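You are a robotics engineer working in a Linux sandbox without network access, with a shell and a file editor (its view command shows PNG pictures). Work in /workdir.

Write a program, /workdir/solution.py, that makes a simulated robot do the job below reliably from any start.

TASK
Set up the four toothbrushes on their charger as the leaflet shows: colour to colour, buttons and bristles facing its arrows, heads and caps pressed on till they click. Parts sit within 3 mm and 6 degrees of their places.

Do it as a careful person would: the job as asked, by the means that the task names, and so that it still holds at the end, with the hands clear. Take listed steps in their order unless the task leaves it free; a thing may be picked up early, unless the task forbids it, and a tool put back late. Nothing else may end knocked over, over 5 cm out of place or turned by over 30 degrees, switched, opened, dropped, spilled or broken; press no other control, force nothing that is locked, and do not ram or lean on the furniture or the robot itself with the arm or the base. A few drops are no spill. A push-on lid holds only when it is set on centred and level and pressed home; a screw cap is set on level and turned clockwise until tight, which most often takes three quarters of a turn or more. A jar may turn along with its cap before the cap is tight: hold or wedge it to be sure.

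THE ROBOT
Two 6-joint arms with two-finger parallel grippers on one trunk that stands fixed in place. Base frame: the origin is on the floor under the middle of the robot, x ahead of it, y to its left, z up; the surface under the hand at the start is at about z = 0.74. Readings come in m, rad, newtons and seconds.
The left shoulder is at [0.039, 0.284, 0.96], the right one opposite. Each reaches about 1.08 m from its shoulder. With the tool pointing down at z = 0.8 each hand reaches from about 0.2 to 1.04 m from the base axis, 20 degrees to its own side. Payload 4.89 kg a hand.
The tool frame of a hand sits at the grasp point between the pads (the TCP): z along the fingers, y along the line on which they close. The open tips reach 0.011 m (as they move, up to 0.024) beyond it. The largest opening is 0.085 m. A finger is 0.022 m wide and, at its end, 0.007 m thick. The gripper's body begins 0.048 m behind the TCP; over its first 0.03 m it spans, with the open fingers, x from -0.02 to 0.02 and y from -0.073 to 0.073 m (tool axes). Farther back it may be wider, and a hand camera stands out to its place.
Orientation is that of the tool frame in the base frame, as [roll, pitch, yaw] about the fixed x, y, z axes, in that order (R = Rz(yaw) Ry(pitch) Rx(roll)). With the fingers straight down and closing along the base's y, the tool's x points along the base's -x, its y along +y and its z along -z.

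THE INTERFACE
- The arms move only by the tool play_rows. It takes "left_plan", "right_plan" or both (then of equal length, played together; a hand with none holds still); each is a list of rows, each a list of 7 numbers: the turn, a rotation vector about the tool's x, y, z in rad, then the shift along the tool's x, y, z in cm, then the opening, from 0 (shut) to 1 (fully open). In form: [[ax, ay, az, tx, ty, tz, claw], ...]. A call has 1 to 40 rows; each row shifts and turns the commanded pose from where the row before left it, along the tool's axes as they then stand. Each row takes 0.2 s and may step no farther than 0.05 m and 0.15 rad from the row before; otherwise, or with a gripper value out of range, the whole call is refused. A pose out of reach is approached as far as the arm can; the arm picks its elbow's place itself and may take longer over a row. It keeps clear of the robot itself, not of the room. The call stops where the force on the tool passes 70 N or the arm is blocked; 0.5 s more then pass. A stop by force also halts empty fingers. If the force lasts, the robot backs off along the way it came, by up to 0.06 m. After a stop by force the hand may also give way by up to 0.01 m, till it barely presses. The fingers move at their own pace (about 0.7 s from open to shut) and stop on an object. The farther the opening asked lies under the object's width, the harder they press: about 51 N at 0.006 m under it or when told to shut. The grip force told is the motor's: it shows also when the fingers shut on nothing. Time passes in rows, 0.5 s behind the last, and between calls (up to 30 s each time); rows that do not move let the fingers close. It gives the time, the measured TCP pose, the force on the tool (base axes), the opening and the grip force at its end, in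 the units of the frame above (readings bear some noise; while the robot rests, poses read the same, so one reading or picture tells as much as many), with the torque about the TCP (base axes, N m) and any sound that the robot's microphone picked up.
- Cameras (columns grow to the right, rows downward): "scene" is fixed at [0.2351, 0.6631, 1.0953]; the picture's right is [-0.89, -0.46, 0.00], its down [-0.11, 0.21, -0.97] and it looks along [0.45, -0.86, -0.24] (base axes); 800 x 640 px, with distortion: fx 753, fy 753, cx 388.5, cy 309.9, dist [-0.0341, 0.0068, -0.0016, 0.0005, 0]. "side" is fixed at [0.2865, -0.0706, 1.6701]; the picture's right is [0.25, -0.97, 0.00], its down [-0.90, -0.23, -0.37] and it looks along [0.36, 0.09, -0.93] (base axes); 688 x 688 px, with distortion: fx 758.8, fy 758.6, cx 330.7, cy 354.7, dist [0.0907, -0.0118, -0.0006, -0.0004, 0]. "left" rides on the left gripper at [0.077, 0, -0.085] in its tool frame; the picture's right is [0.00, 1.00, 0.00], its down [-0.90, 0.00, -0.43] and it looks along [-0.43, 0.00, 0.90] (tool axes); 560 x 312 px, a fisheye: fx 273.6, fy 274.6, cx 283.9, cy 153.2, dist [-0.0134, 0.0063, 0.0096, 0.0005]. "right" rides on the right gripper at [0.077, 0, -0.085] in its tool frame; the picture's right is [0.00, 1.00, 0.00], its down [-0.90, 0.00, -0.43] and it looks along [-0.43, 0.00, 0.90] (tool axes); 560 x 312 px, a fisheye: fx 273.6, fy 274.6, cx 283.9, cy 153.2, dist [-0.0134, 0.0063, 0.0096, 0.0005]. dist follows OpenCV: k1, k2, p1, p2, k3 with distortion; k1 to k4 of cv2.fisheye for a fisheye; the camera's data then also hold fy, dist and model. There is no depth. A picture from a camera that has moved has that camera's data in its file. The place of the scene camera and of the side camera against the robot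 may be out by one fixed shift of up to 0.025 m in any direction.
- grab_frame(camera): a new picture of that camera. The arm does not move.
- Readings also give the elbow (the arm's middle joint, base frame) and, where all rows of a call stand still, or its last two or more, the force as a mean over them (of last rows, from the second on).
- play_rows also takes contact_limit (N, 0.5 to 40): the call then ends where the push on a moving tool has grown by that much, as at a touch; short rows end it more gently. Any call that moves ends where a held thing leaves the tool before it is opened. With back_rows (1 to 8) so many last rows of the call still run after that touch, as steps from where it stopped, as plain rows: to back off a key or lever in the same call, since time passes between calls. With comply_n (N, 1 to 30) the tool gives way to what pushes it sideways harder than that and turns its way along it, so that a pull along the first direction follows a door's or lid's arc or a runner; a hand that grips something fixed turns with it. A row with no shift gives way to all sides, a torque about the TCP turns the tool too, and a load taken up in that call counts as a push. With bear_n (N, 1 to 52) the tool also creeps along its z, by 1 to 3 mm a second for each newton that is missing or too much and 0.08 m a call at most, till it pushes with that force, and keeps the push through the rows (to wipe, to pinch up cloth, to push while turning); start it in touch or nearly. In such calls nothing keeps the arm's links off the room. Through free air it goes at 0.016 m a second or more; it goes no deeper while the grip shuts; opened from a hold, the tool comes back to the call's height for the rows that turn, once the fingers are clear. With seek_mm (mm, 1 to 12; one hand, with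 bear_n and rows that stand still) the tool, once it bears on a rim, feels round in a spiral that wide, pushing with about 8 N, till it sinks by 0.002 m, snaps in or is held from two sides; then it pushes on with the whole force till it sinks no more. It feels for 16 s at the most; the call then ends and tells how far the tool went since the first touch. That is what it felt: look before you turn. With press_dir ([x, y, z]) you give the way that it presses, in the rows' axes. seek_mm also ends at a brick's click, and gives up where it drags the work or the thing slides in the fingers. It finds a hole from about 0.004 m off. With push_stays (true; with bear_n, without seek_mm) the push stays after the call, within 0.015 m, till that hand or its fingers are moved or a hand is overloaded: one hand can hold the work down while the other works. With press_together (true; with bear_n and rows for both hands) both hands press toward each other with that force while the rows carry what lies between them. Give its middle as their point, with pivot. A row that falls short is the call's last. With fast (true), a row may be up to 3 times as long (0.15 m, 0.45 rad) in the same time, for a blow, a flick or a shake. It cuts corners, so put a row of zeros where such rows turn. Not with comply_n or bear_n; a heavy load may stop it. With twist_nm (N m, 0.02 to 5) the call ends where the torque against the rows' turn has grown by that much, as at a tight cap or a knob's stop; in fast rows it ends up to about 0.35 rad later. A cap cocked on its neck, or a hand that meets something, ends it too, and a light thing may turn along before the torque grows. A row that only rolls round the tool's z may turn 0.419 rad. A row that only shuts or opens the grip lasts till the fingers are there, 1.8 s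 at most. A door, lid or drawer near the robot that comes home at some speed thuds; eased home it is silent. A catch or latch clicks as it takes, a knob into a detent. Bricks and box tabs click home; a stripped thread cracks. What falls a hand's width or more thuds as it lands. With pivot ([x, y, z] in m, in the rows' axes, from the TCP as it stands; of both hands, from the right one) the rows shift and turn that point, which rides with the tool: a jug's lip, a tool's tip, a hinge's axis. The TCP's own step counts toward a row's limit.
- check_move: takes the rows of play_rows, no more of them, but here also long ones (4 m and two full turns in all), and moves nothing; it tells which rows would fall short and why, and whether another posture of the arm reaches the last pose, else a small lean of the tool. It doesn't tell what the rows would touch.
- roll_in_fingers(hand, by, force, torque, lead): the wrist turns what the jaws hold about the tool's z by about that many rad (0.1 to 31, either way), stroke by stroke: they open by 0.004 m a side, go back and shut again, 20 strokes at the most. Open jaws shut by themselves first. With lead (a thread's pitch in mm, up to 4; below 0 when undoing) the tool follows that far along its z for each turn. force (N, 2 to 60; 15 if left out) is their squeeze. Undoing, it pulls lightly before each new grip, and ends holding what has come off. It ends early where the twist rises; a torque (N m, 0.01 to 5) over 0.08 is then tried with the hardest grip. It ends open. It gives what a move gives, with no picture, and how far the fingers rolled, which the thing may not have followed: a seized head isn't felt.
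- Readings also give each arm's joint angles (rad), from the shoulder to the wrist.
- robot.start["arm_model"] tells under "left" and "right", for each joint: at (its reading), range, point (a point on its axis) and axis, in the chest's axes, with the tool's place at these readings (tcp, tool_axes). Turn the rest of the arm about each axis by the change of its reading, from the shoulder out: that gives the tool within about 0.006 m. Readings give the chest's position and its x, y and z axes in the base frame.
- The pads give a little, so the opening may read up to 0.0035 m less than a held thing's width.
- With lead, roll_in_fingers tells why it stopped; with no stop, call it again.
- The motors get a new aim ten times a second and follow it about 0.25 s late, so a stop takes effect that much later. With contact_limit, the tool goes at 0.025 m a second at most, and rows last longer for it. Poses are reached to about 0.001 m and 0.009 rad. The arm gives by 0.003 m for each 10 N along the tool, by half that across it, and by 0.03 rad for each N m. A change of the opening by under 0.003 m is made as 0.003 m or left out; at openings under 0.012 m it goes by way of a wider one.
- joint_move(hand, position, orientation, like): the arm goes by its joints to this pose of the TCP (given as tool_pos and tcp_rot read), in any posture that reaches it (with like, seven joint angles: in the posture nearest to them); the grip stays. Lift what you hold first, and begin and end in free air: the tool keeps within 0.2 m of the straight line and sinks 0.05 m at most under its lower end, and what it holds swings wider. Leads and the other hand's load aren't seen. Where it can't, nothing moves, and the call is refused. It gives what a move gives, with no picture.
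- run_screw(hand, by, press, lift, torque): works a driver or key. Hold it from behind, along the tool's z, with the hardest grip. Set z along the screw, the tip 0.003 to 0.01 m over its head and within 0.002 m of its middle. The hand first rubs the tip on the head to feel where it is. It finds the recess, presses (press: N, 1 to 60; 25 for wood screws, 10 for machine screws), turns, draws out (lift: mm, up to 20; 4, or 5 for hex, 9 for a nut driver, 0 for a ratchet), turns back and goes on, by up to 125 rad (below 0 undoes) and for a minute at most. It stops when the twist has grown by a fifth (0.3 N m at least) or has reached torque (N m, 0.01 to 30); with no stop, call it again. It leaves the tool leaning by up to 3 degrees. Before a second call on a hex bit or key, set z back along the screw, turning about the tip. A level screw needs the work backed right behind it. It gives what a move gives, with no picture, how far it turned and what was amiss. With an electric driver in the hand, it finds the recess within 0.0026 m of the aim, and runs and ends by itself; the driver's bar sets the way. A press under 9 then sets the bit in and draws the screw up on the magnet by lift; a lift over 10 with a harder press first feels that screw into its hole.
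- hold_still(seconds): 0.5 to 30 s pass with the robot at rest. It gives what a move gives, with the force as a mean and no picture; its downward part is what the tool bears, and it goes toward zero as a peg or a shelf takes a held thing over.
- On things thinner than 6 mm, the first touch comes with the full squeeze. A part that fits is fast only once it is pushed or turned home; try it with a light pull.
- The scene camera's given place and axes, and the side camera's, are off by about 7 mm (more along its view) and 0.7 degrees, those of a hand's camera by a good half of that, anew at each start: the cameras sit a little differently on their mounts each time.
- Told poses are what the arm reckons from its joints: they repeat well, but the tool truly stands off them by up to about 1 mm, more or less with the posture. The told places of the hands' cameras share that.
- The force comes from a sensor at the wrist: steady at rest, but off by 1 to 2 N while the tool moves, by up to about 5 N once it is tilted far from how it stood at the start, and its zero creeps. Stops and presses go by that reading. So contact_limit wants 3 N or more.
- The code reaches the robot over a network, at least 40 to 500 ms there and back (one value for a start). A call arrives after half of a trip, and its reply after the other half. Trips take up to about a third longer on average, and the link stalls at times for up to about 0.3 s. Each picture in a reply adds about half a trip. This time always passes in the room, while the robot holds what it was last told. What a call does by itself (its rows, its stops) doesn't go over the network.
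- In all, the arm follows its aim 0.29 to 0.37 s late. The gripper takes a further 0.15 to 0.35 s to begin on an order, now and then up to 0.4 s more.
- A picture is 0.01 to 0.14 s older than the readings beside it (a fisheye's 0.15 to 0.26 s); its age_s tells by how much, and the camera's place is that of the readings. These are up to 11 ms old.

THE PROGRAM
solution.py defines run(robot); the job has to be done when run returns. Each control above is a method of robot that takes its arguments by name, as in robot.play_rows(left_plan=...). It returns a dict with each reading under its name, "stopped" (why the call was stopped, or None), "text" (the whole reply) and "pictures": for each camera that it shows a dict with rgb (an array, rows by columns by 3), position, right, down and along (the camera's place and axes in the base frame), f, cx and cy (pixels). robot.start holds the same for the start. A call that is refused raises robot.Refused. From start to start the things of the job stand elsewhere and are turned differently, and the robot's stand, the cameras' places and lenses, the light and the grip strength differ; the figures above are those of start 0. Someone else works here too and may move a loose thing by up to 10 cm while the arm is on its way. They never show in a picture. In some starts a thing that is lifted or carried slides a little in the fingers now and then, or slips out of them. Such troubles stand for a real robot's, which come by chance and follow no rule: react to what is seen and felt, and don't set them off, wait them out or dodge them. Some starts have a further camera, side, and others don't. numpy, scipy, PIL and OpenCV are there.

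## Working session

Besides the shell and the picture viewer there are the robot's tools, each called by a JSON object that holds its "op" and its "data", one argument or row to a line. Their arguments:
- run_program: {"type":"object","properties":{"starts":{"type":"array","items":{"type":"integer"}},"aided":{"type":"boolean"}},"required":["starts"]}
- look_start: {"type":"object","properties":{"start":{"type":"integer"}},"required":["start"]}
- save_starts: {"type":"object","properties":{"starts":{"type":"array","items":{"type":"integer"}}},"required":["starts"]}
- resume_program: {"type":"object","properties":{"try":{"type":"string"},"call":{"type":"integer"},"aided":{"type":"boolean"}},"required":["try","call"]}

Start 0 reads:
time_s: 0.0
left_tool_pos: [0.5176, 0.2152, 1.0512]
left_tcp_rot: [-3.141, 0.0, 3.14]
left_ft_force: [0.0, 0.0, 0.0]
left_moment: [0.0, 0.0, 0.0]
left_gripper_width: 0.0851
left_grip_force: 0.1
left_joint angles: [0.15, 0.005, 0.0, 1.803, 1.806, 1.571, 0.15]
left_elbow: [0.0609, 0.4131, 1.3849]
right_tool_pos: [0.5448, -0.2539, 1.0444]
right_tcp_rot: [3.142, 0.0, 3.141]
right_ft_force: [0.0, 0.0, 0.0]
right_moment: [0.0, 0.0, 0.0]
right_gripper_width: 0.0851
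right_grip_force: 0.0
right_joint angles: [0.066, 0.035, 0.0, 1.789, 1.824, 1.571, 0.066]
right_elbow: [0.0751, -0.412, 1.3851]
chest position: [-0.0001, -0.0002, 0.9602]
chest axes: [[1.0, 0.0, 0.0], [0.0, 1.0, 0.0], [0.0, 0.0, 1.0]]
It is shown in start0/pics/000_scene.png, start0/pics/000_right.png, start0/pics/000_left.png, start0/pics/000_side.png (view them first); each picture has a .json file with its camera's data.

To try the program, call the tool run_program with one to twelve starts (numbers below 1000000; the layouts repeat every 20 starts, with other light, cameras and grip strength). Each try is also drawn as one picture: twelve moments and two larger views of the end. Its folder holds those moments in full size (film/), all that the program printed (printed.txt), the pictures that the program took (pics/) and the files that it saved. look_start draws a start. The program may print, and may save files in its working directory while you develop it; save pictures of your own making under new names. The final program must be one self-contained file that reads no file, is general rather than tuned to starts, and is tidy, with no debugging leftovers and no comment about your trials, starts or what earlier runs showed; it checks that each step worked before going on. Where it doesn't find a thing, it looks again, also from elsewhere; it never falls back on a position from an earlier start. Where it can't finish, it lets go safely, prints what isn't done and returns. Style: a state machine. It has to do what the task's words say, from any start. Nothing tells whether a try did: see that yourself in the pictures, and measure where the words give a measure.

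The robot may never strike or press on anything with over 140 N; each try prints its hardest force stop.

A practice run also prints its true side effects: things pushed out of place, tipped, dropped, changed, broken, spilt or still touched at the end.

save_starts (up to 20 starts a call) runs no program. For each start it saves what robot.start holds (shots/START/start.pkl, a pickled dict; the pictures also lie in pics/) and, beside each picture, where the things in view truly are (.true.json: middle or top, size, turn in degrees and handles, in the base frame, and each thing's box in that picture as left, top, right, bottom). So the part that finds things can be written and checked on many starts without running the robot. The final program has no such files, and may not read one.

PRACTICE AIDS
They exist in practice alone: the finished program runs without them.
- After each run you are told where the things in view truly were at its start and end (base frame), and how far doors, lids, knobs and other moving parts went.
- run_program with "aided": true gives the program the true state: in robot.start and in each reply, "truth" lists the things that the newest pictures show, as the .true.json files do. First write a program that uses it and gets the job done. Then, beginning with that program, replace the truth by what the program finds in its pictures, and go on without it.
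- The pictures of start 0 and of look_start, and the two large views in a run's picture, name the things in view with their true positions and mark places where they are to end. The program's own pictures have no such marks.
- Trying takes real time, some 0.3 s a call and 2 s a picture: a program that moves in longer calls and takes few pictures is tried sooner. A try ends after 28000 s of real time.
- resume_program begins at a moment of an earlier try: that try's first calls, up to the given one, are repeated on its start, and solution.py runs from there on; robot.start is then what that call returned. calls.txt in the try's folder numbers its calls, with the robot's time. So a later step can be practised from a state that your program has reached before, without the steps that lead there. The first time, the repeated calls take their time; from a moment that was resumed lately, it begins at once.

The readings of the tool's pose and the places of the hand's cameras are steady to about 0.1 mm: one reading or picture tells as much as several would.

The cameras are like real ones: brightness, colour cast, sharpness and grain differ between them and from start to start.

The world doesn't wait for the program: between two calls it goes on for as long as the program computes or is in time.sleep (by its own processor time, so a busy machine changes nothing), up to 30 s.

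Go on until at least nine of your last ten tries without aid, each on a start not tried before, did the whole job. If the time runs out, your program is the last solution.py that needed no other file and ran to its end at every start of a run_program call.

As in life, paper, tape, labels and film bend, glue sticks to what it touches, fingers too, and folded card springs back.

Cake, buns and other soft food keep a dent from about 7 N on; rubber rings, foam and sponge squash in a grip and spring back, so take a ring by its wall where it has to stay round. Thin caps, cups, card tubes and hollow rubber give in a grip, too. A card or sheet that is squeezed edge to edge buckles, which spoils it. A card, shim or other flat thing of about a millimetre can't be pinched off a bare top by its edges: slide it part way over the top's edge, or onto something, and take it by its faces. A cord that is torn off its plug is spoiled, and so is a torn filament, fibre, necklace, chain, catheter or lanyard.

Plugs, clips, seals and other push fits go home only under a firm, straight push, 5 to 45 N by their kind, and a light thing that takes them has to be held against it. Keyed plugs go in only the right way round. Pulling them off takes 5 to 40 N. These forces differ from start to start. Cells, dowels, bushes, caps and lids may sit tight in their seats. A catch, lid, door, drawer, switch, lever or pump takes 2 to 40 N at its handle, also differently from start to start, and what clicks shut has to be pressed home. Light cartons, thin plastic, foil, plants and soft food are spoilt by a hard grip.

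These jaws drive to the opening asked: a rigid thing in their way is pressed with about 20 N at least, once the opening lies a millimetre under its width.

```bash
cd /workdir; ls -laR . | head -50; cat start0/pics/*.json; nproc; python3 -c "import cv2, scipy, numpy; print(cv2.__version__, scipy.__version__, numpy.__version__)"
```

```text
.:
total 16
drwxr-xr-x  4 agent agent 4096 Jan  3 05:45 .
drwxr-xr-x 22 root  root  4096 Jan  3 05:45 ..
drwxr-xr-x  2 agent agent 4096 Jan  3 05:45 pics
drwxr-xr-x  3 agent agent 4096 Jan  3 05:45 start0

./pics:
total 8
drwxr-xr-x 2 agent agent 4096 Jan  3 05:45 .
drwxr-xr-x 4 agent agent 4096 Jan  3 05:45 ..

./start0:
total 12
drwxr-xr-x 3 agent agent 4096 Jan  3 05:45 .
drwxr-xr-x 4 agent agent 4096 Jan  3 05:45 ..
drwxr-xr-x 2 agent agent 4096 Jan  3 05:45 pics

./start0/pics:
total 1844
drwxr-xr-x 2 agent agent   4096 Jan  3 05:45 .
drwxr-xr-x 3 agent agent   4096 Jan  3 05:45 ..
-rw-r--r-- 1 agent agent    268 Jan  1  1970 000_left.json
-rw-r--r-- 1 agent agent 232894 Jan  1  1970 000_left.png
-rw-r--r-- 1 agent agent    273 Jan  1  1970 000_right.json
-rw-r--r-- 1 agent agent 255379 Jan  1  1970 000_right.png
-rw-r--r-- 1 agent agent    278 Jan  1  1970 000_scene.json
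-rw-r--r-- 1 agent agent 702076 Jan  1  1970 000_scene.png
-rw-r--r-- 1 agent agent    278 Jan  1  1970 000_side.json
-rw-r--r-- 1 agent agent 664117 Jan  1  1970 000_side.png
{"position": [0.439, 0.2166, 1.1362], "right": [0.0014, 1.0, -0.0004], "down": [0.903, -0.0011, 0.4297], "along": [0.4297, -0.001, -0.903], "f": 273.6, "cx": 283.9, "cy": 153.2, "fy": 274.6, "dist": [-0.0134, 0.0063, 0.0096, 0.0005], "model": "fisheye", "age_s": 0.24}{"position": [0.4668, -0.2531, 1.1279], "right": [0.0008, 1.0, -0.0006], "down": [0.9026, -0.0005, 0.4303], "along": [0.4303, -0.001, -0.9026], "f": 273.6, "cx": 283.9, "cy": 153.2, "fy": 274.6, "dist": [-0.0134, 0.0063, 0.0096, 0.0005], "model": "fisheye", "age_s": 0.192}{"position": [0.2351, 0.6631, 1.0953], "right": [-0.8879, -0.4601, 0.0], "down": [-0.1084, 0.2092, -0.9718], "along": [0.4471, -0.8629, -0.2356], "f": 753.0, "cx": 388.5, "cy": 309.9, "fy": 753.0, "dist": [-0.0341, 0.0068, -0.0016, 0.0005, 0], "model": "radial", "age_s": 0.051}{"position": [0.2865, -0.0706, 1.6701], "right": [0.2511, -0.968, 0.0], "down": [-0.8989, -0.2332, -0.3711], "along": [0.3592, 0.0932, -0.9286], "f": 758.8, "cx": 330.7, "cy": 354.7, "fy": 758.6, "dist": [0.0907, -0.0118, -0.0006, -0.0004, 0], "model": "radial", "age_s": 0.044}2
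4.12.0 1.16.1 2.3.5
```

View /workdir/start0/pics/000_scene.png

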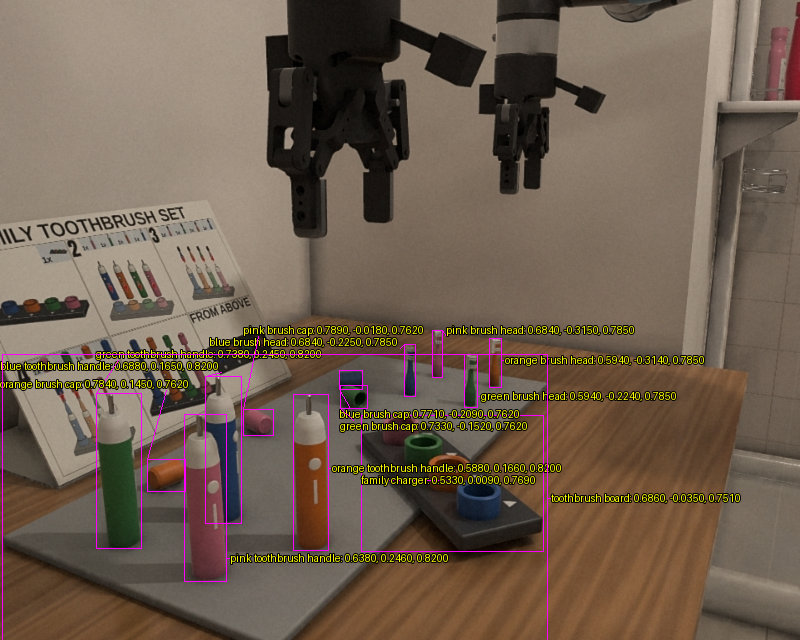

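View /workdir/start0/pics/000_side.png

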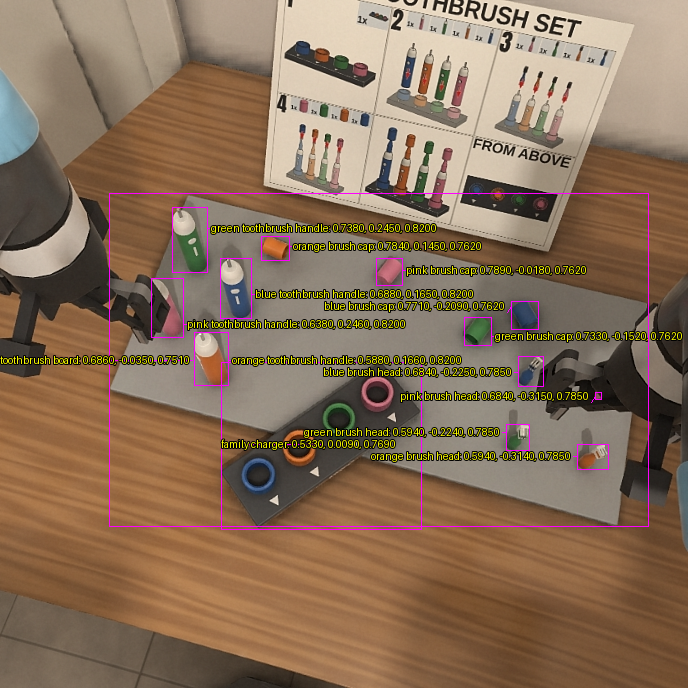

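View /workdir/start0/pics/000_left.png

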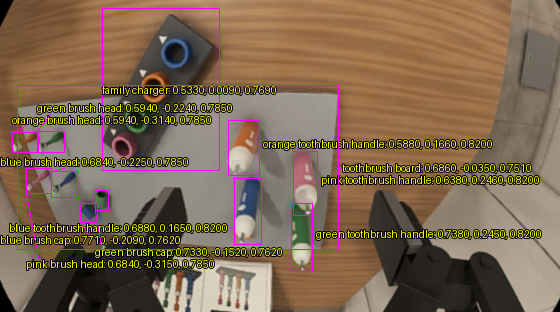

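View /workdir/start0/pics/000_right.png

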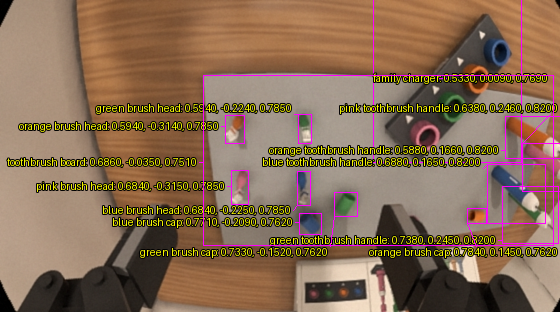

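{"op": "save_starts", "data": {
  "starts": [0,1,2,3,4,5,6,7,8,9,10,11,12,13,14,15,16,17,18,19]
}}

```text
shots/0: start.pkl, pics/000_scene.true.json, pics/000_right.true.json, pics/000_left.true.json, pics/000_side.true.json
shots/1: start.pkl, pics/000_scene.true.json, pics/000_right.true.json, pics/000_left.true.json, pics/000_side.true.json
shots/2: start.pkl, pics/000_scene.true.json, pics/000_right.true.json, pics/000_left.true.json, pics/000_side.true.json
shots/3: start.pkl, pics/000_scene.true.json, pics/000_right.true.json, pics/000_left.true.json, pics/000_side.true.json
shots/4: start.pkl, pics/000_scene.true.json, pics/000_right.true.json, pics/000_left.true.json, pics/000_side.true.json
shots/5: start.pkl, pics/000_scene.true.json, pics/000_right.true.json, pics/000_left.true.json, pics/000_side.true.json
shots/6: start.pkl, pics/000_scene.true.json, pics/000_right.true.json, pics/000_left.true.json, pics/000_side.true.json
shots/7: start.pkl, pics/000_scene.true.json, pics/000_right.true.json, pics/000_left.true.json, pics/000_side.true.json
shots/8: start.pkl, pics/000_scene.true.json, pics/000_right.true.json, pics/000_left.true.json, pics/000_side.true.json
shots/9: start.pkl, pics/000_scene.true.json, pics/000_right.true.json, pics/000_left.true.json, pics/000_side.true.json
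shots/10: start.pkl, pics/000_scene.true.json, pics/000_right.true.json, pics/000_left.true.json, pics/000_side.true.json
shots/11: start.pkl, pics/000_scene.true.json, pics/000_right.true.json, pics/000_left.true.json, pics/000_side.true.json
shots/12: start.pkl, pics/000_scene.true.json, pics/000_right.true.json, pics/000_left.true.json, pics/000_side.true.json
shots/13: start.pkl, pics/000_scene.true.json, pics/000_right.true.json, pics/000_left.true.json, pics/000_side.true.json
shots/14: start.pkl, pics/000_scene.true.json, pics/000_right.true.json, pics/000_left.true.json, pics/000_side.true.json
shots/15: start.pkl, pics/000_scene.true.json, pics/000_right.true.json, pics/000_left.true.json, pics/000_side.true.json
shots/16: start.pkl, pics/000_scene.true.json, pics/000_right.true.json, pics/000_left.true.json, pics/000_side.true.json
shots/17: start.pkl, pics/000_scene.true.json, pics/000_right.true.json, pics/000_left.true.json, pics/000_side.true.json
shots/18: start.pkl, pics/000_scene.true.json, pics/000_right.true.json, pics/000_left.true.json, pics/000_side.true.json
shots/19: start.pkl, pics/000_scene.true.json, pics/000_right.true.json, pics/000_left.true.json, pics/000_side.true.json
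```

```bash
cd /workdir; ls shots/0 shots/0/pics; cat shots/0/pics/000_side.true.json; python3 -c "
import pickle
d=pickle.load(open('shots/0/start.pkl','rb'))
for k,v in d.items():
    if k!='pictures': print(k, v)
for k,v in d['pictures'].items():
    print(k,{a:(b if a!='rgb' else (b.shape,b.dtype)) for a,b in v.items()})
"
```

```text
shots/0:
pics
start.pkl

shots/0/pics:
000_left.json
000_left.png
000_left.true.json
000_right.json
000_right.png
000_right.true.json
000_scene.json
000_scene.png
000_scene.true.json
000_side.json
000_side.png
000_side.true.json
{"time_s": 0.0, "things": [{"name": "family charger", "centre": [0.533, 0.009, 0.769], "size": [0.25, 0.085, 0.038], "yaw": -39.0, "tilt": 0, "foot_top_z": [0.75, 0.788], "box": [221, 362, 421, 529]}, {"name": "blue toothbrush handle", "centre": [0.688, 0.165, 0.82], "size": [0.028, 0.028, 0.14], "yaw": -65.0, "tilt": 0, "foot_top_z": [0.75, 0.89], "box": [220, 258, 251, 318]}, {"name": "orange toothbrush handle", "centre": [0.588, 0.166, 0.82], "size": [0.028, 0.028, 0.14], "yaw": -130.0, "tilt": 0, "foot_top_z": [0.75, 0.89], "box": [194, 332, 228, 385]}, {"name": "green toothbrush handle", "centre": [0.738, 0.245, 0.82], "size": [0.028, 0.028, 0.14], "yaw": -40.0, "tilt": 0, "foot_top_z": [0.75, 0.89], "box": [172, 207, 207, 272]}, {"name": "pink toothbrush handle", "centre": [0.638, 0.246, 0.82], "size": [0.028, 0.028, 0.14], "yaw": -105.0, "tilt": 0, "foot_top_z": [0.75, 0.89], "box": [151, 278, 183, 337]}, {"name": "blue brush head", "centre": [0.684, -0.225, 0.785], "size": [0.015, 0.015, 0.07], "yaw": -120.0, "tilt": 0, "foot_top_z": [0.75, 0.82], "box": [518, 356, 543, 386]}, {"name": "blue brush cap", "centre": [0.771, -0.209, 0.762], "size": [0.024, 0.024, 0.032], "yaw": 37.0, "tilt": 89, "foot_top_z":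 [0.75, 0.774], "box": [511, 301, 538, 329]}, {"name": "orange brush head", "centre": [0.594, -0.314, 0.785], "size": [0.015, 0.015, 0.07], "yaw": -55.0, "tilt": 0, "foot_top_z": [0.75, 0.82], "box": [577, 444, 608, 469]}, {"name": "orange brush cap", "centre": [0.784, 0.145, 0.762], "size": [0.024, 0.024, 0.032], "yaw": -100.0, "tilt": 89, "foot_top_z": [0.75, 0.774], "box": [261, 236, 289, 260]}, {"name": "green brush head", "centre": [0.594, -0.224, 0.785], "size": [0.015, 0.015, 0.07], "yaw": -80.0, "tilt": 0, "foot_top_z": [0.75, 0.82], "box": [506, 424, 529, 450]}, {"name": "green brush cap", "centre": [0.733, -0.152, 0.762], "size": [0.024, 0.024, 0.032], "yaw": 158.0, "tilt": 89, "foot_top_z": [0.75, 0.774], "box": [464, 317, 491, 345]}, {"name": "pink brush head", "centre": [0.684, -0.315, 0.785], "size": [0.015, 0.015, 0.07], "yaw": -140.0, "tilt": 0, "foot_top_z": [0.75, 0.82], "box": [595, 392, 601, 399]}, {"name": "pink brush cap", "centre": [0.789, -0.018, 0.762], "size": [0.024, 0.024, 0.032], "yaw": -20.0, "tilt": 89, "foot_top_z": [0.75, 0.774], "box": [376, 258, 402, 285]}, {"name": "toothbrush board", "centre": [0.686, -0.035, 0.751], "size": [0.66, 0.31, 0.022], "yaw": -90.0, "tilt": 0, "foot_top_z": [0.74, 0.762], "box": [109, 193, 648, 526]}]}stopped None
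text time_s: 0.0
left_tool_pos: [0.5176, 0.2152, 1.0512]
left_tcp_rot: [-3.141, 0.0, 3.14]
left_ft_force: [0.0, 0.0, 0.0]
left_moment: [0.0, 0.0, 0.0]
left_gripper_width: 0.0851
left_grip_force: 0.1
left_joint angles: [0.15, 0.005, 0.0, 1.803, 1.806, 1.571, 0.15]
left_elbow: [0.0609, 0.4131, 1.3849]
right_tool_pos: [0.5448, -0.2539, 1.0444]
right_tcp_rot: [3.142, 0.0, 3.141]
right_ft_force: [0.0, 0.0, 0.0]
right_moment: [0.0, 0.0, 0.0]
right_gripper_width: 0.0851
right_grip_force: 0.0
right_joint angles: [0.066, 0.035, 0.0, 1.789, 1.824, 1.571, 0.066]
right_elbow: [0.0751, -0.412, 1.3851]
chest position: [-0.0001, -0.0002, 0.9602]
chest axes: [[1.0, 0.0, 0.0], [0.0, 1.0, 0.0], [0.0, 0.0, 1.0]]
time_s 0.0
left_tool_pos [0.5176, 0.2152, 1.0512]
left_tcp_rot [-3.141, 0.0, 3.14]
left_ft_force [0.0, 0.0, 0.0]
left_moment [0.0, 0.0, 0.0]
left_gripper_width 0.0851
left_grip_force 0.1
left_joint angles [0.15, 0.005, 0.0, 1.803, 1.806, 1.571, 0.15]
left_elbow [0.0609, 0.4131, 1.3849]
right_tool_pos [0.5448, -0.2539, 1.0444]
right_tcp_rot [3.142, 0.0, 3.141]
right_ft_force [0.0, 0.0, 0.0]
right_moment [0.0, 0.0, 0.0]
right_gripper_width 0.0851
right_grip_force 0.0
right_joint angles [0.066, 0.035, 0.0, 1.789, 1.824, 1.571, 0.066]
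right_elbow [0.0751, -0.412, 1.3851]
chest position [-0.0001, -0.0002, 0.9602]
chest axes [[1.0, 0.0, 0.0], [0.0, 1.0, 0.0], [0.0, 0.0, 1.0]]
arm_model {'left': {'at': [0.15027, 0.00454, 0.0, 1.80205, 1.80642, 1.57097, 0.14923], 'range': [[-2.96706, 2.96706], [-1.65806, 1.95477], [0.0, 0.0], [0.03491, 2.86234], [-1.15192, 4.76475], [-2.96706, 2.96706], [-3.05433, 3.05433]], 'point': [[0.06, 0.42, 0.0], [0.0393, 0.2836, 0.0], [0.0393, 0.2836, 0.0], [0.0609, 0.4128, 0.425], [0.4377, 0.3557, 0.3334], [0.4187, 0.2301, 0.3334], [0.5176, 0.2152, 0.2333]], 'axis': [[0.0, 0.0, -1.0], [0.1498, 0.9887, 0.0], [0.0, 0.0, 0.0], [0.1498, 0.9887, 0.0], [-0.1498, -0.9887, 0.0], [0.9887, -0.1498, -0.0002], [0.0002, -0.0002, 1.0]], 'slides': [False, False, False, False, False, False, False], 'tcp': [0.5175, 0.2152, 0.0913], 'tool_axes': [[-1.0, 0.0011, 0.0002], [0.0011, 1.0, 0.0002], [-0.0002, 0.0002, -1.0]]}, 'right': {'at': [0.06545, 0.0356, 0.0, 1.78844, 1.82422, 1.57097, 0.06562], 'range': [[-2.96706, 2.96706], [-1.65806, 1.95477], [0.0, 0.0], [0.03491, 2.86234], [-1.15192, 4.76475], [-2.96706, 2.96706], [-3.05433, 3.05433]], 'point': [[0.06, -0.42, 0.0], [0.051, -0.2823, 0.0], [0.051, -0.2823, 0.0], [0.0746, -0.412, 0.4247], [0.4533, -0.3872, 0.3265], [0.445, -0.2605, 0.3265], [0.5448, -0.2539, 0.2266]], 'axis': [[0.0, 0.0, 1.0], [-0.0654, 0.9979, 0.0], [0.0, 0.0, 0.0], [-0.0654, 0.9979, 0.0], [0.0654, -0.9979, 0.0], [-0.9979, -0.0654, -0.0003], [0.0003, -0.0001, -1.0]], 'slides': [False, False, False, False, False, False, False], 'tcp': [0.5449, -0.254, 0.0845], 'tool_axes': [[-1.0, 0.0002, -0.0003], [0.0002, 1.0, -0.0001], [0.0003, -0.0001, -1.0]]}}
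scene {'position': array([0.2351, 0.6631, 1.0953]), 'right': array([-0.8879, -0.4601,  0.    ]), 'down': array([-0.1084,  0.2092, -0.9718]), 'along': array([ 0.4471, -0.8629, -0.2356]), 'f': 753.0, 'cx': 388.5, 'cy': 309.9, 'fy': 753.0, 'dist': array([-0.0341,  0.0068, -0.0016,  0.0005,  0.    ]), 'model': 'radial', 'age_s': 0.051, 'rgb': ((640, 800, 3), dtype('uint8'))}
right {'position': array([ 0.4668, -0.2531,  1.1279]), 'right': array([ 8.e-04,  1.e+00, -6.e-04]), 'down': array([ 9.026e-01, -5.000e-04,  4.303e-01]), 'along': array([ 0.4303, -0.001 , -0.9026]), 'f': 273.6, 'cx': 283.9, 'cy': 153.2, 'fy': 274.6, 'dist': array([-0.0134,  0.0063,  0.0096,  0.0005]), 'model': 'fisheye', 'age_s': 0.192, 'rgb': ((312, 560, 3), dtype('uint8'))}
left {'position': array([0.439 , 0.2166, 1.1362]), 'right': array([ 1.4e-03,  1.0e+00, -4.0e-04]), 'down': array([ 0.903 , -0.0011,  0.4297]), 'along': array([ 0.4297, -0.001 , -0.903 ]), 'f': 273.6, 'cx': 283.9, 'cy': 153.2, 'fy': 274.6, 'dist': array([-0.0134,  0.0063,  0.0096,  0.0005]), 'model': 'fisheye', 'age_s': 0.24, 'rgb': ((312, 560, 3), dtype('uint8'))}
side {'position': array([ 0.2865, -0.0706,  1.6701]), 'right': array([ 0.2511, -0.968 ,  0.    ]), 'down': array([-0.8989, -0.2332, -0.3711]), 'along': array([ 0.3592,  0.0932, -0.9286]), 'f': 758.8, 'cx': 330.7, 'cy': 354.7, 'fy': 758.6, 'dist': array([ 0.0907, -0.0118, -0.0006, -0.0004,  0.    ]), 'model': 'radial', 'age_s': 0.044, 'rgb': ((688, 688, 3), dtype('uint8'))}
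```

```bash
cd /workdir; cat > tr.py <<'E'
import pickle, json, glob, numpy as np
def load(s):
    d=pickle.load(open(f'/workdir/shots/{s}/start.pkl','rb'))
    T={}
    for f in glob.glob(f'/workdir/shots/{s}/pics/*.true.json'):
        for t in json.load(open(f))['things']: T[t['name']]=t
    return d,T
if __name__=='__main__':
  for s in range(20):
    d,T=load(s)
    print('==',s,list(d['pictures']),d['left_tool_pos'],d['right_tool_pos'],d['chest position'],[ (k,v['rgb'].shape[:2],v['f'],v.get('model')) for k,v in d['pictures'].items()])
    for n,t in sorted(T.items(), key=lambda a:a[0].split()[-1]):
        print('   ',n,t['centre'],t['size'],t['yaw'],t['tilt'],t['foot_top_z'],{k:v for k,v in t.items() if k not in('name','centre','size','yaw','tilt','foot_top_z','box')} or '')
E
python3 tr.py | head -100
```

```text
== 0 ['scene', 'right', 'left', 'side'] [0.5176, 0.2152, 1.0512] [0.5448, -0.2539, 1.0444] [-0.0001, -0.0002, 0.9602] [('scene', (640, 800), 753.0, 'radial'), ('right', (312, 560), 273.6, 'fisheye'), ('left', (312, 560), 273.6, 'fisheye'), ('side', (688, 688), 758.8, 'radial')]
    toothbrush board [0.686, -0.035, 0.751] [0.66, 0.31, 0.022] -90.0 0 [0.74, 0.762] 
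    blue brush cap [0.771, -0.209, 0.762] [0.024, 0.024, 0.032] 37.0 89 [0.75, 0.774] 
    orange brush cap [0.784, 0.145, 0.762] [0.024, 0.024, 0.032] -100.0 89 [0.75, 0.774] 
    green brush cap [0.733, -0.152, 0.762] [0.024, 0.024, 0.032] 158.0 89 [0.75, 0.774] 
    pink brush cap [0.789, -0.018, 0.762] [0.024, 0.024, 0.032] -20.0 89 [0.75, 0.774] 
    family charger [0.533, 0.009, 0.769] [0.25, 0.085, 0.038] -39.0 0 [0.75, 0.788] 
    blue toothbrush handle [0.688, 0.165, 0.82] [0.028, 0.028, 0.14] -65.0 0 [0.75, 0.89] 
    orange toothbrush handle [0.588, 0.166, 0.82] [0.028, 0.028, 0.14] -130.0 0 [0.75, 0.89] 
    green toothbrush handle [0.738, 0.245, 0.82] [0.028, 0.028, 0.14] -40.0 0 [0.75, 0.89] 
    pink toothbrush handle [0.638, 0.246, 0.82] [0.028, 0.028, 0.14] -105.0 0 [0.75, 0.89] 
    blue brush head [0.684, -0.225, 0.785] [0.015, 0.015, 0.07] -120.0 0 [0.75, 0.82] 
    orange brush head [0.594, -0.314, 0.785] [0.015, 0.015, 0.07] -55.0 0 [0.75, 0.82] 
    green brush head [0.594, -0.224, 0.785] [0.015, 0.015, 0.07] -80.0 0 [0.75, 0.82] 
    pink brush head [0.684, -0.315, 0.785] [0.015, 0.015, 0.07] -140.0 0 [0.75, 0.82] 
== 1 ['scene', 'right', 'left', 'side'] [0.5363, 0.1631, 1.0549] [0.6559, -0.3831, 1.012] [0.0001, -0.0001, 0.96] [('scene', (640, 800), 769.3, 'radial'), ('right', (312, 560), 273.6, 'fisheye'), ('left', (312, 560), 273.6, 'fisheye'), ('side', (688, 688), 745.0, 'radial')]
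    toothbrush board [0.733, -0.161, 0.751] [0.66, 0.31, 0.022] -91.0 0 [0.74, 0.762] 
    blue brush cap [0.827, 0.024, 0.762] [0.024, 0.024, 0.032] -46.0 89 [0.75, 0.774] 
    orange brush cap [0.823, -0.183, 0.762] [0.024, 0.024, 0.032] 119.0 89 [0.75, 0.774] 
    green brush cap [0.795, -0.37, 0.762] [0.024, 0.024, 0.032] -33.0 89 [0.75, 0.774] 
    pink brush cap [0.883, -0.332, 0.762] [0.024, 0.024, 0.032] -1.0 89 [0.749, 0.775] 
    family charger [0.637, -0.146, 0.769] [0.25, 0.085, 0.038] 56.0 0 [0.75, 0.788] 
    blue toothbrush handle [0.737, 0.039, 0.82] [0.028, 0.028, 0.14] -66.0 0 [0.75, 0.89] 
    orange toothbrush handle [0.637, 0.041, 0.82] [0.028, 0.028, 0.14] -131.0 0 [0.75, 0.89] 
    green toothbrush handle [0.789, 0.118, 0.82] [0.028, 0.028, 0.14] -41.0 0 [0.75, 0.89] 
    pink toothbrush handle [0.689, 0.12, 0.82] [0.028, 0.028, 0.14] -106.0 0 [0.75, 0.89] 
    blue brush head [0.73, -0.351, 0.785] [0.015, 0.015, 0.07] -121.0 0 [0.75, 0.82] 
    orange brush head [0.638, -0.44, 0.785] [0.015, 0.015, 0.07] -56.0 0 [0.75, 0.82] 
    green brush head [0.64, -0.35, 0.785] [0.015, 0.015, 0.07] -81.0 0 [0.75, 0.82] 
    pink brush head [0.728, -0.441, 0.785] [0.015, 0.015, 0.07] -141.0 0 [0.75, 0.82] 
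== 2 ['scene', 'right', 'left', 'side'] [0.5712, 0.3413, 1.0246] [0.5278, -0.1883, 1.0895] [0.0001, 0.0, 0.96] [('scene', (640, 800), 849.0, 'radial'), ('right', (312, 560), 273.6, 'fisheye'), ('left', (312, 560), 273.6, 'fisheye'), ('side', (688, 688), 651.8, 'radial')]
    blue brush cap [0.89, -0.031, 0.762] [0.024, 0.024, 0.032] -173.0 89 [0.75, 0.774] 
    orange brush cap [0.879, 0.267, 0.762] [0.024, 0.024, 0.032] -20.0 89 [0.75, 0.774] 
    green brush cap [0.812, 0.028, 0.762] [0.024, 0.024, 0.032] 22.0 89 [0.75, 0.774] 
    pink brush cap [0.803, -0.056, 0.762] [0.024, 0.024, 0.032] 150.0 89 [0.75, 0.774] 
    family charger [0.616, 0.078, 0.768] [0.25, 0.085, 0.038] 54.0 5 [0.74, 0.796] 
    blue toothbrush handle [0.786, 0.258, 0.82] [0.028, 0.028, 0.14] -66.0 0 [0.75, 0.89] 
    orange toothbrush handle [0.686, 0.26, 0.82] [0.028, 0.028, 0.14] -131.0 0 [0.75, 0.89] 
    green toothbrush handle [0.837, 0.338, 0.82] [0.028, 0.028, 0.14] -41.0 0 [0.75, 0.89] 
    pink toothbrush handle [0.737, 0.339, 0.82] [0.028, 0.028, 0.14] -106.0 0 [0.75, 0.89] 
    blue brush head [0.779, -0.132, 0.785] [0.015, 0.015, 0.07] -121.0 0 [0.75, 0.82] 
    orange brush head [0.687, -0.22, 0.785] [0.015, 0.015, 0.07] -56.0 0 [0.75, 0.82] 
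    green brush head [0.689, -0.13, 0.785] [0.015, 0.015, 0.07] -81.0 0 [0.75, 0.82] 
    pink brush head [0.777, -0.222, 0.785] [0.015, 0.015, 0.07] -141.0 0 [0.75, 0.82] 
== 3 ['scene', 'right', 'left', 'side'] [0.526, 0.1932, 1.0171] [0.6453, -0.3949, 0.9963] [0.0001, 0.0001, 0.96] [('scene', (640, 800), 773.9, 'radial'), ('right', (312, 560), 273.6, 'fisheye'), ('left', (312, 560), 273.6, 'fisheye'), ('side', (688, 688), 588.7, 'radial')]
    toothbrush board [0.634, -0.047, 0.751] [0.66, 0.31, 0.022] -91.0 0 [0.74, 0.762] 
    blue brush cap [0.759, -0.003, 0.762] [0.024, 0.024, 0.032] -37.0 89 [0.75, 0.774] 
    orange brush cap [0.773, -0.084, 0.762] [0.024, 0.024, 0.032] 115.0 89 [0.75, 0.774] 
    green brush cap [0.651, -0.016, 0.762] [0.024, 0.024, 0.032] -108.0 89 [0.75, 0.774] 
    pink brush cap [0.675, -0.276, 0.762] [0.024, 0.024, 0.032] 154.0 89 [0.75, 0.774] 
    family charger [0.548, -0.096, 0.769] [0.25, 0.085, 0.038] 174.0 0 [0.75, 0.788] 
    blue toothbrush handle [0.638, 0.153, 0.82] [0.028, 0.028, 0.14] -66.0 0 [0.75, 0.89] 
    orange toothbrush handle [0.538, 0.155, 0.82] [0.028, 0.028, 0.14] -131.0 0 [0.75, 0.89] 
    green toothbrush handle [0.689, 0.232, 0.82] [0.028, 0.028, 0.14] -41.0 0 [0.75, 0.89] 
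    pink toothbrush handle [0.589, 0.234, 0.82] [0.028, 0.028, 0.14] -106.0 0 [0.75, 0.89] 
    blue brush head [0.631, -0.237, 0.785] [0.015, 0.015, 0.07] -121.0 0 [0.75, 0.82] 
    orange brush head [0.539, -0.326, 0.785] [0.015, 0.015, 0.07] -56.0 0 [0.75, 0.82] 
    green brush head [0.541, -0.236, 0.785] [0.015, 0.015, 0.07] -81.0 0 [0.75, 0.82] 
    pink brush head [0.629, -0.327, 0.785] [0.015, 0.015, 0.07] -141.0 0 [0.75, 0.82] 
== 4 ['scene', 'right', 'left', 'side'] [0.6387, 0.227, 1.0457] [0.6282, -0.396, 1.0395] [-0.0001, -0.0001, 0.9601] [('scene', (640, 800), 849.0, 'radial'), ('right', (312, 560), 273.6, 'fisheye'), ('left', (312, 560), 273.6, 'fisheye'), ('side', (688, 688), 922.3, 'radial')]
    toothbrush board [0.673, -0.121, 0.751] [0.66, 0.31, 0.022] -95.0 0 [0.74, 0.762] 
    blue brush cap [0.784, -0.001, 0.762] [0.024, 0.024, 0.032] -76.0 89 [0.75, 0.774] 
    orange brush cap [0.733, -0.277, 0.762] [0.024, 0.024, 0.032] 14.0 89 [0.75, 0.774] 
    green brush cap [0.873, -0.254, 0.752] [0.024, 0.024, 0.032] -178.0 90 [0.738, 0.765] 
    pink brush cap [0.824, -0.127, 0.762] [0.024, 0.024, 0.032] -169.0 90 [0.75, 0.774] 
    family charger [0.557, -0.077, 0.769] [0.25, 0.085, 0.038] 116.0 0 [0.75, 0.788] 
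    blue toothbrush handle [0.689, 0.079, 0.82] [0.028, 0.028, 0.14] -70.0 0 [0.75, 0.89] 
    orange toothbrush handle [0.589, 0.087, 0.82] [0.028, 0.028, 0.14] -135.0 0 [0.75, 0.89] 
    green toothbrush handle [0.745, 0.154, 0.82] [0.028, 0.028, 0.14] -45.0 0 [0.75, 0.89] 
    pink toothbrush handle [0.645, 0.162, 0.82] [0.028, 0.028, 0.14] -110.0 0 [0.75, 0.89] 
    blue brush head [0.657, -0.31, 0.785] [0.015, 0.015, 0.07] -125.0 0 [0.75, 0.82] 
    orange brush head [0.56, -0.393, 0.785] [0.015, 0.015, 0.07] -60.0 0 [0.75, 0.82] 
    green brush head [0.568, -0.303, 0.785] [0.015, 0.015, 0.07] -85.0 0 [0.75, 0.82] 
    pink brush head [0.65, -0.4, 0.785] [0.015, 0.015, 0.07] -145.0 0 [0.75, 0.82] 
== 5 ['scene', 'right', 'left', 'side'] [0.553, 0.0923, 1.0917] [0.5127, -0.3914, 1.0585] [0.0001, 0.0, 0.9599] [('scene', (640, 800), 849.0, 'radial'), ('right', (312, 560), 273.6, 'fisheye'), ('left', (312, 560), 273.6, 'fisheye'), ('side', (688, 688), 651.8, 'radial')]
    toothbrush board [0.628, -0.126, 0.751] [0.66, 0.31, 0.022] -92.0 0 [0.74, 0.762] 
    blue brush cap [0.663, -0.069, 0.762] [0.024, 0.024, 0.032] -16.0 89 [0.75, 0.774] 
    orange brush cap [0.673, -0.326, 0.762] [0.024, 0.024, 0.032] 57.0 89 [0.75, 0.774] 
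    green brush cap [0.775, 0.049, 0.762] [0.024, 0.024, 0.032] 159.0 89 [0.75, 0.774] 
    pink brush cap [0.639, -0.174, 0.762] [0.024, 0.024, 0.032] 159.0 89 [0.75, 0.774] 
    family charger [0.445, -0.062, 0.767] [0.25, 0.085, 0.038] 17.0 4 [0.74, 0.794] 
    blue toothbrush handle [0.636, 0.073, 0.82] [0.028, 0.028, 0.14] -67.0 0 [0.75, 0.89] 
    orange toothbrush handle [0.536, 0.077, 0.82] [0.028, 0.028, 0.14] -132.0 0 [0.75, 0.89] 
    green toothbrush handle [0.689, 0.152, 0.82] [0.028, 0.028, 0.14] -42.0 0 [0.75, 0.89] 
    pink toothbrush handle [0.589, 0.155, 0.82] [0.028, 0.028, 0.14] -107.0 0 [0.75, 0.89] 
    blue brush head [0.621, -0.316, 0.785] [0.015, 0.015, 0.07] -122.0 0 [0.75, 0.82] 
    orange brush head [0.528, -0.403, 0.785] [0.015, 0.015, 0.07] -57.0 0 [0.75, 0.82] 
    green brush head [0.531, -0.313, 0.785] [0.015, 0.015, 0.07] -82.0 0 [0.75, 0.82] 
    pink brush head [0.618, -0.406, 0.785] [0.015, 0.015, 0.07] -142.0 0 [0.75, 0.82] 
== 6 ['scene', 'right', 'left', 'side'] [0.647, 0.3613, 1.0774] [0.5966, -0.1297, 0.9984] [0.0001, -0.0001, 0.96] [('scene', (640, 800), 849.0, 'radial'), ('right', (312, 560), 273.6, 'fisheye'), ('left', (312, 560), 273.6, 'fisheye'), ('side', (688, 688), 624.0, 'radial')]
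    toothbrush board [0.64, 0.05, 0.751] [0.66, 0.31, 0.022] -90.0 0 [0.74, 0.762] 
    blue brush cap [0.723, -0.079, 0.762] [0.024, 0.024, 0.032] -46.0 89 [0.75, 0.774] 
    orange brush cap [0.649, -0.068, 0.762] [0.024, 0.024, 0.032] -76.0 89 [0.75, 0.774] 
    green brush cap [0.82, -0.025, 0.752] [0.024, 0.024, 0.032] -4.0 89 [0.735, 0.768] 
    pink brush cap [0.782, 0.212, 0.762] [0.024, 0.024, 0.032] 0.0 89 [0.75, 0.774] 
    family charger [0.478, 0.033, 0.769] [0.25, 0.085, 0.038] 136.0 5 [0.74, 0.797] 
    blue toothbrush handle [0.64, 0.25, 0.82] [0.028, 0.028, 0.14] -65.0 0 [0.75, 0.89] 
    orange toothbrush handle [0.54, 0.25, 0.82] [0.028, 0.028, 0.14] -130.0 0 [0.75, 0.89] 
    green toothbrush handle [0.69, 0.33, 0.82] [0.028, 0.028, 0.14] -40.0 0 [0.75, 0.89] 
    pink toothbrush handle [0.59, 0.33, 0.82] [0.028, 0.028, 0.14] -105.0 0 [0.75, 0.89] Traceback (most recent call last):
  File "/workdir/tr.py", line 13, in <module>
    print('   ',n,t['centre'],t['size'],t['yaw'],t['tilt'],t['foot_top_z'],{k:v for k,v in t.items() if k not in('name','centre','size','yaw','tilt','foot_top_z','box')} or '')
                              ~^^^^^^^^
KeyError: 'size'
```

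```bash
cd /workdir; python3 -c "
import cv2,numpy as np
from tr import load
im=cv2.imread('shots/0/pics/000_side.png')
cv2.imwrite('pics/a.png',cv2.resize(im[0:260,250:650],None,fx=3.5,fy=3.5,interpolation=cv2.INTER_CUBIC))
ims=[cv2.resize(cv2.imread(f'shots/{s}/pics/000_scene.png'),(480,384)) for s in range(20)]
cv2.imwrite('pics/b.png',np.vstack([np.hstack(ims[i*4:i*4+4]) for i in range(5)]))
"
```

```text
(no output)
```

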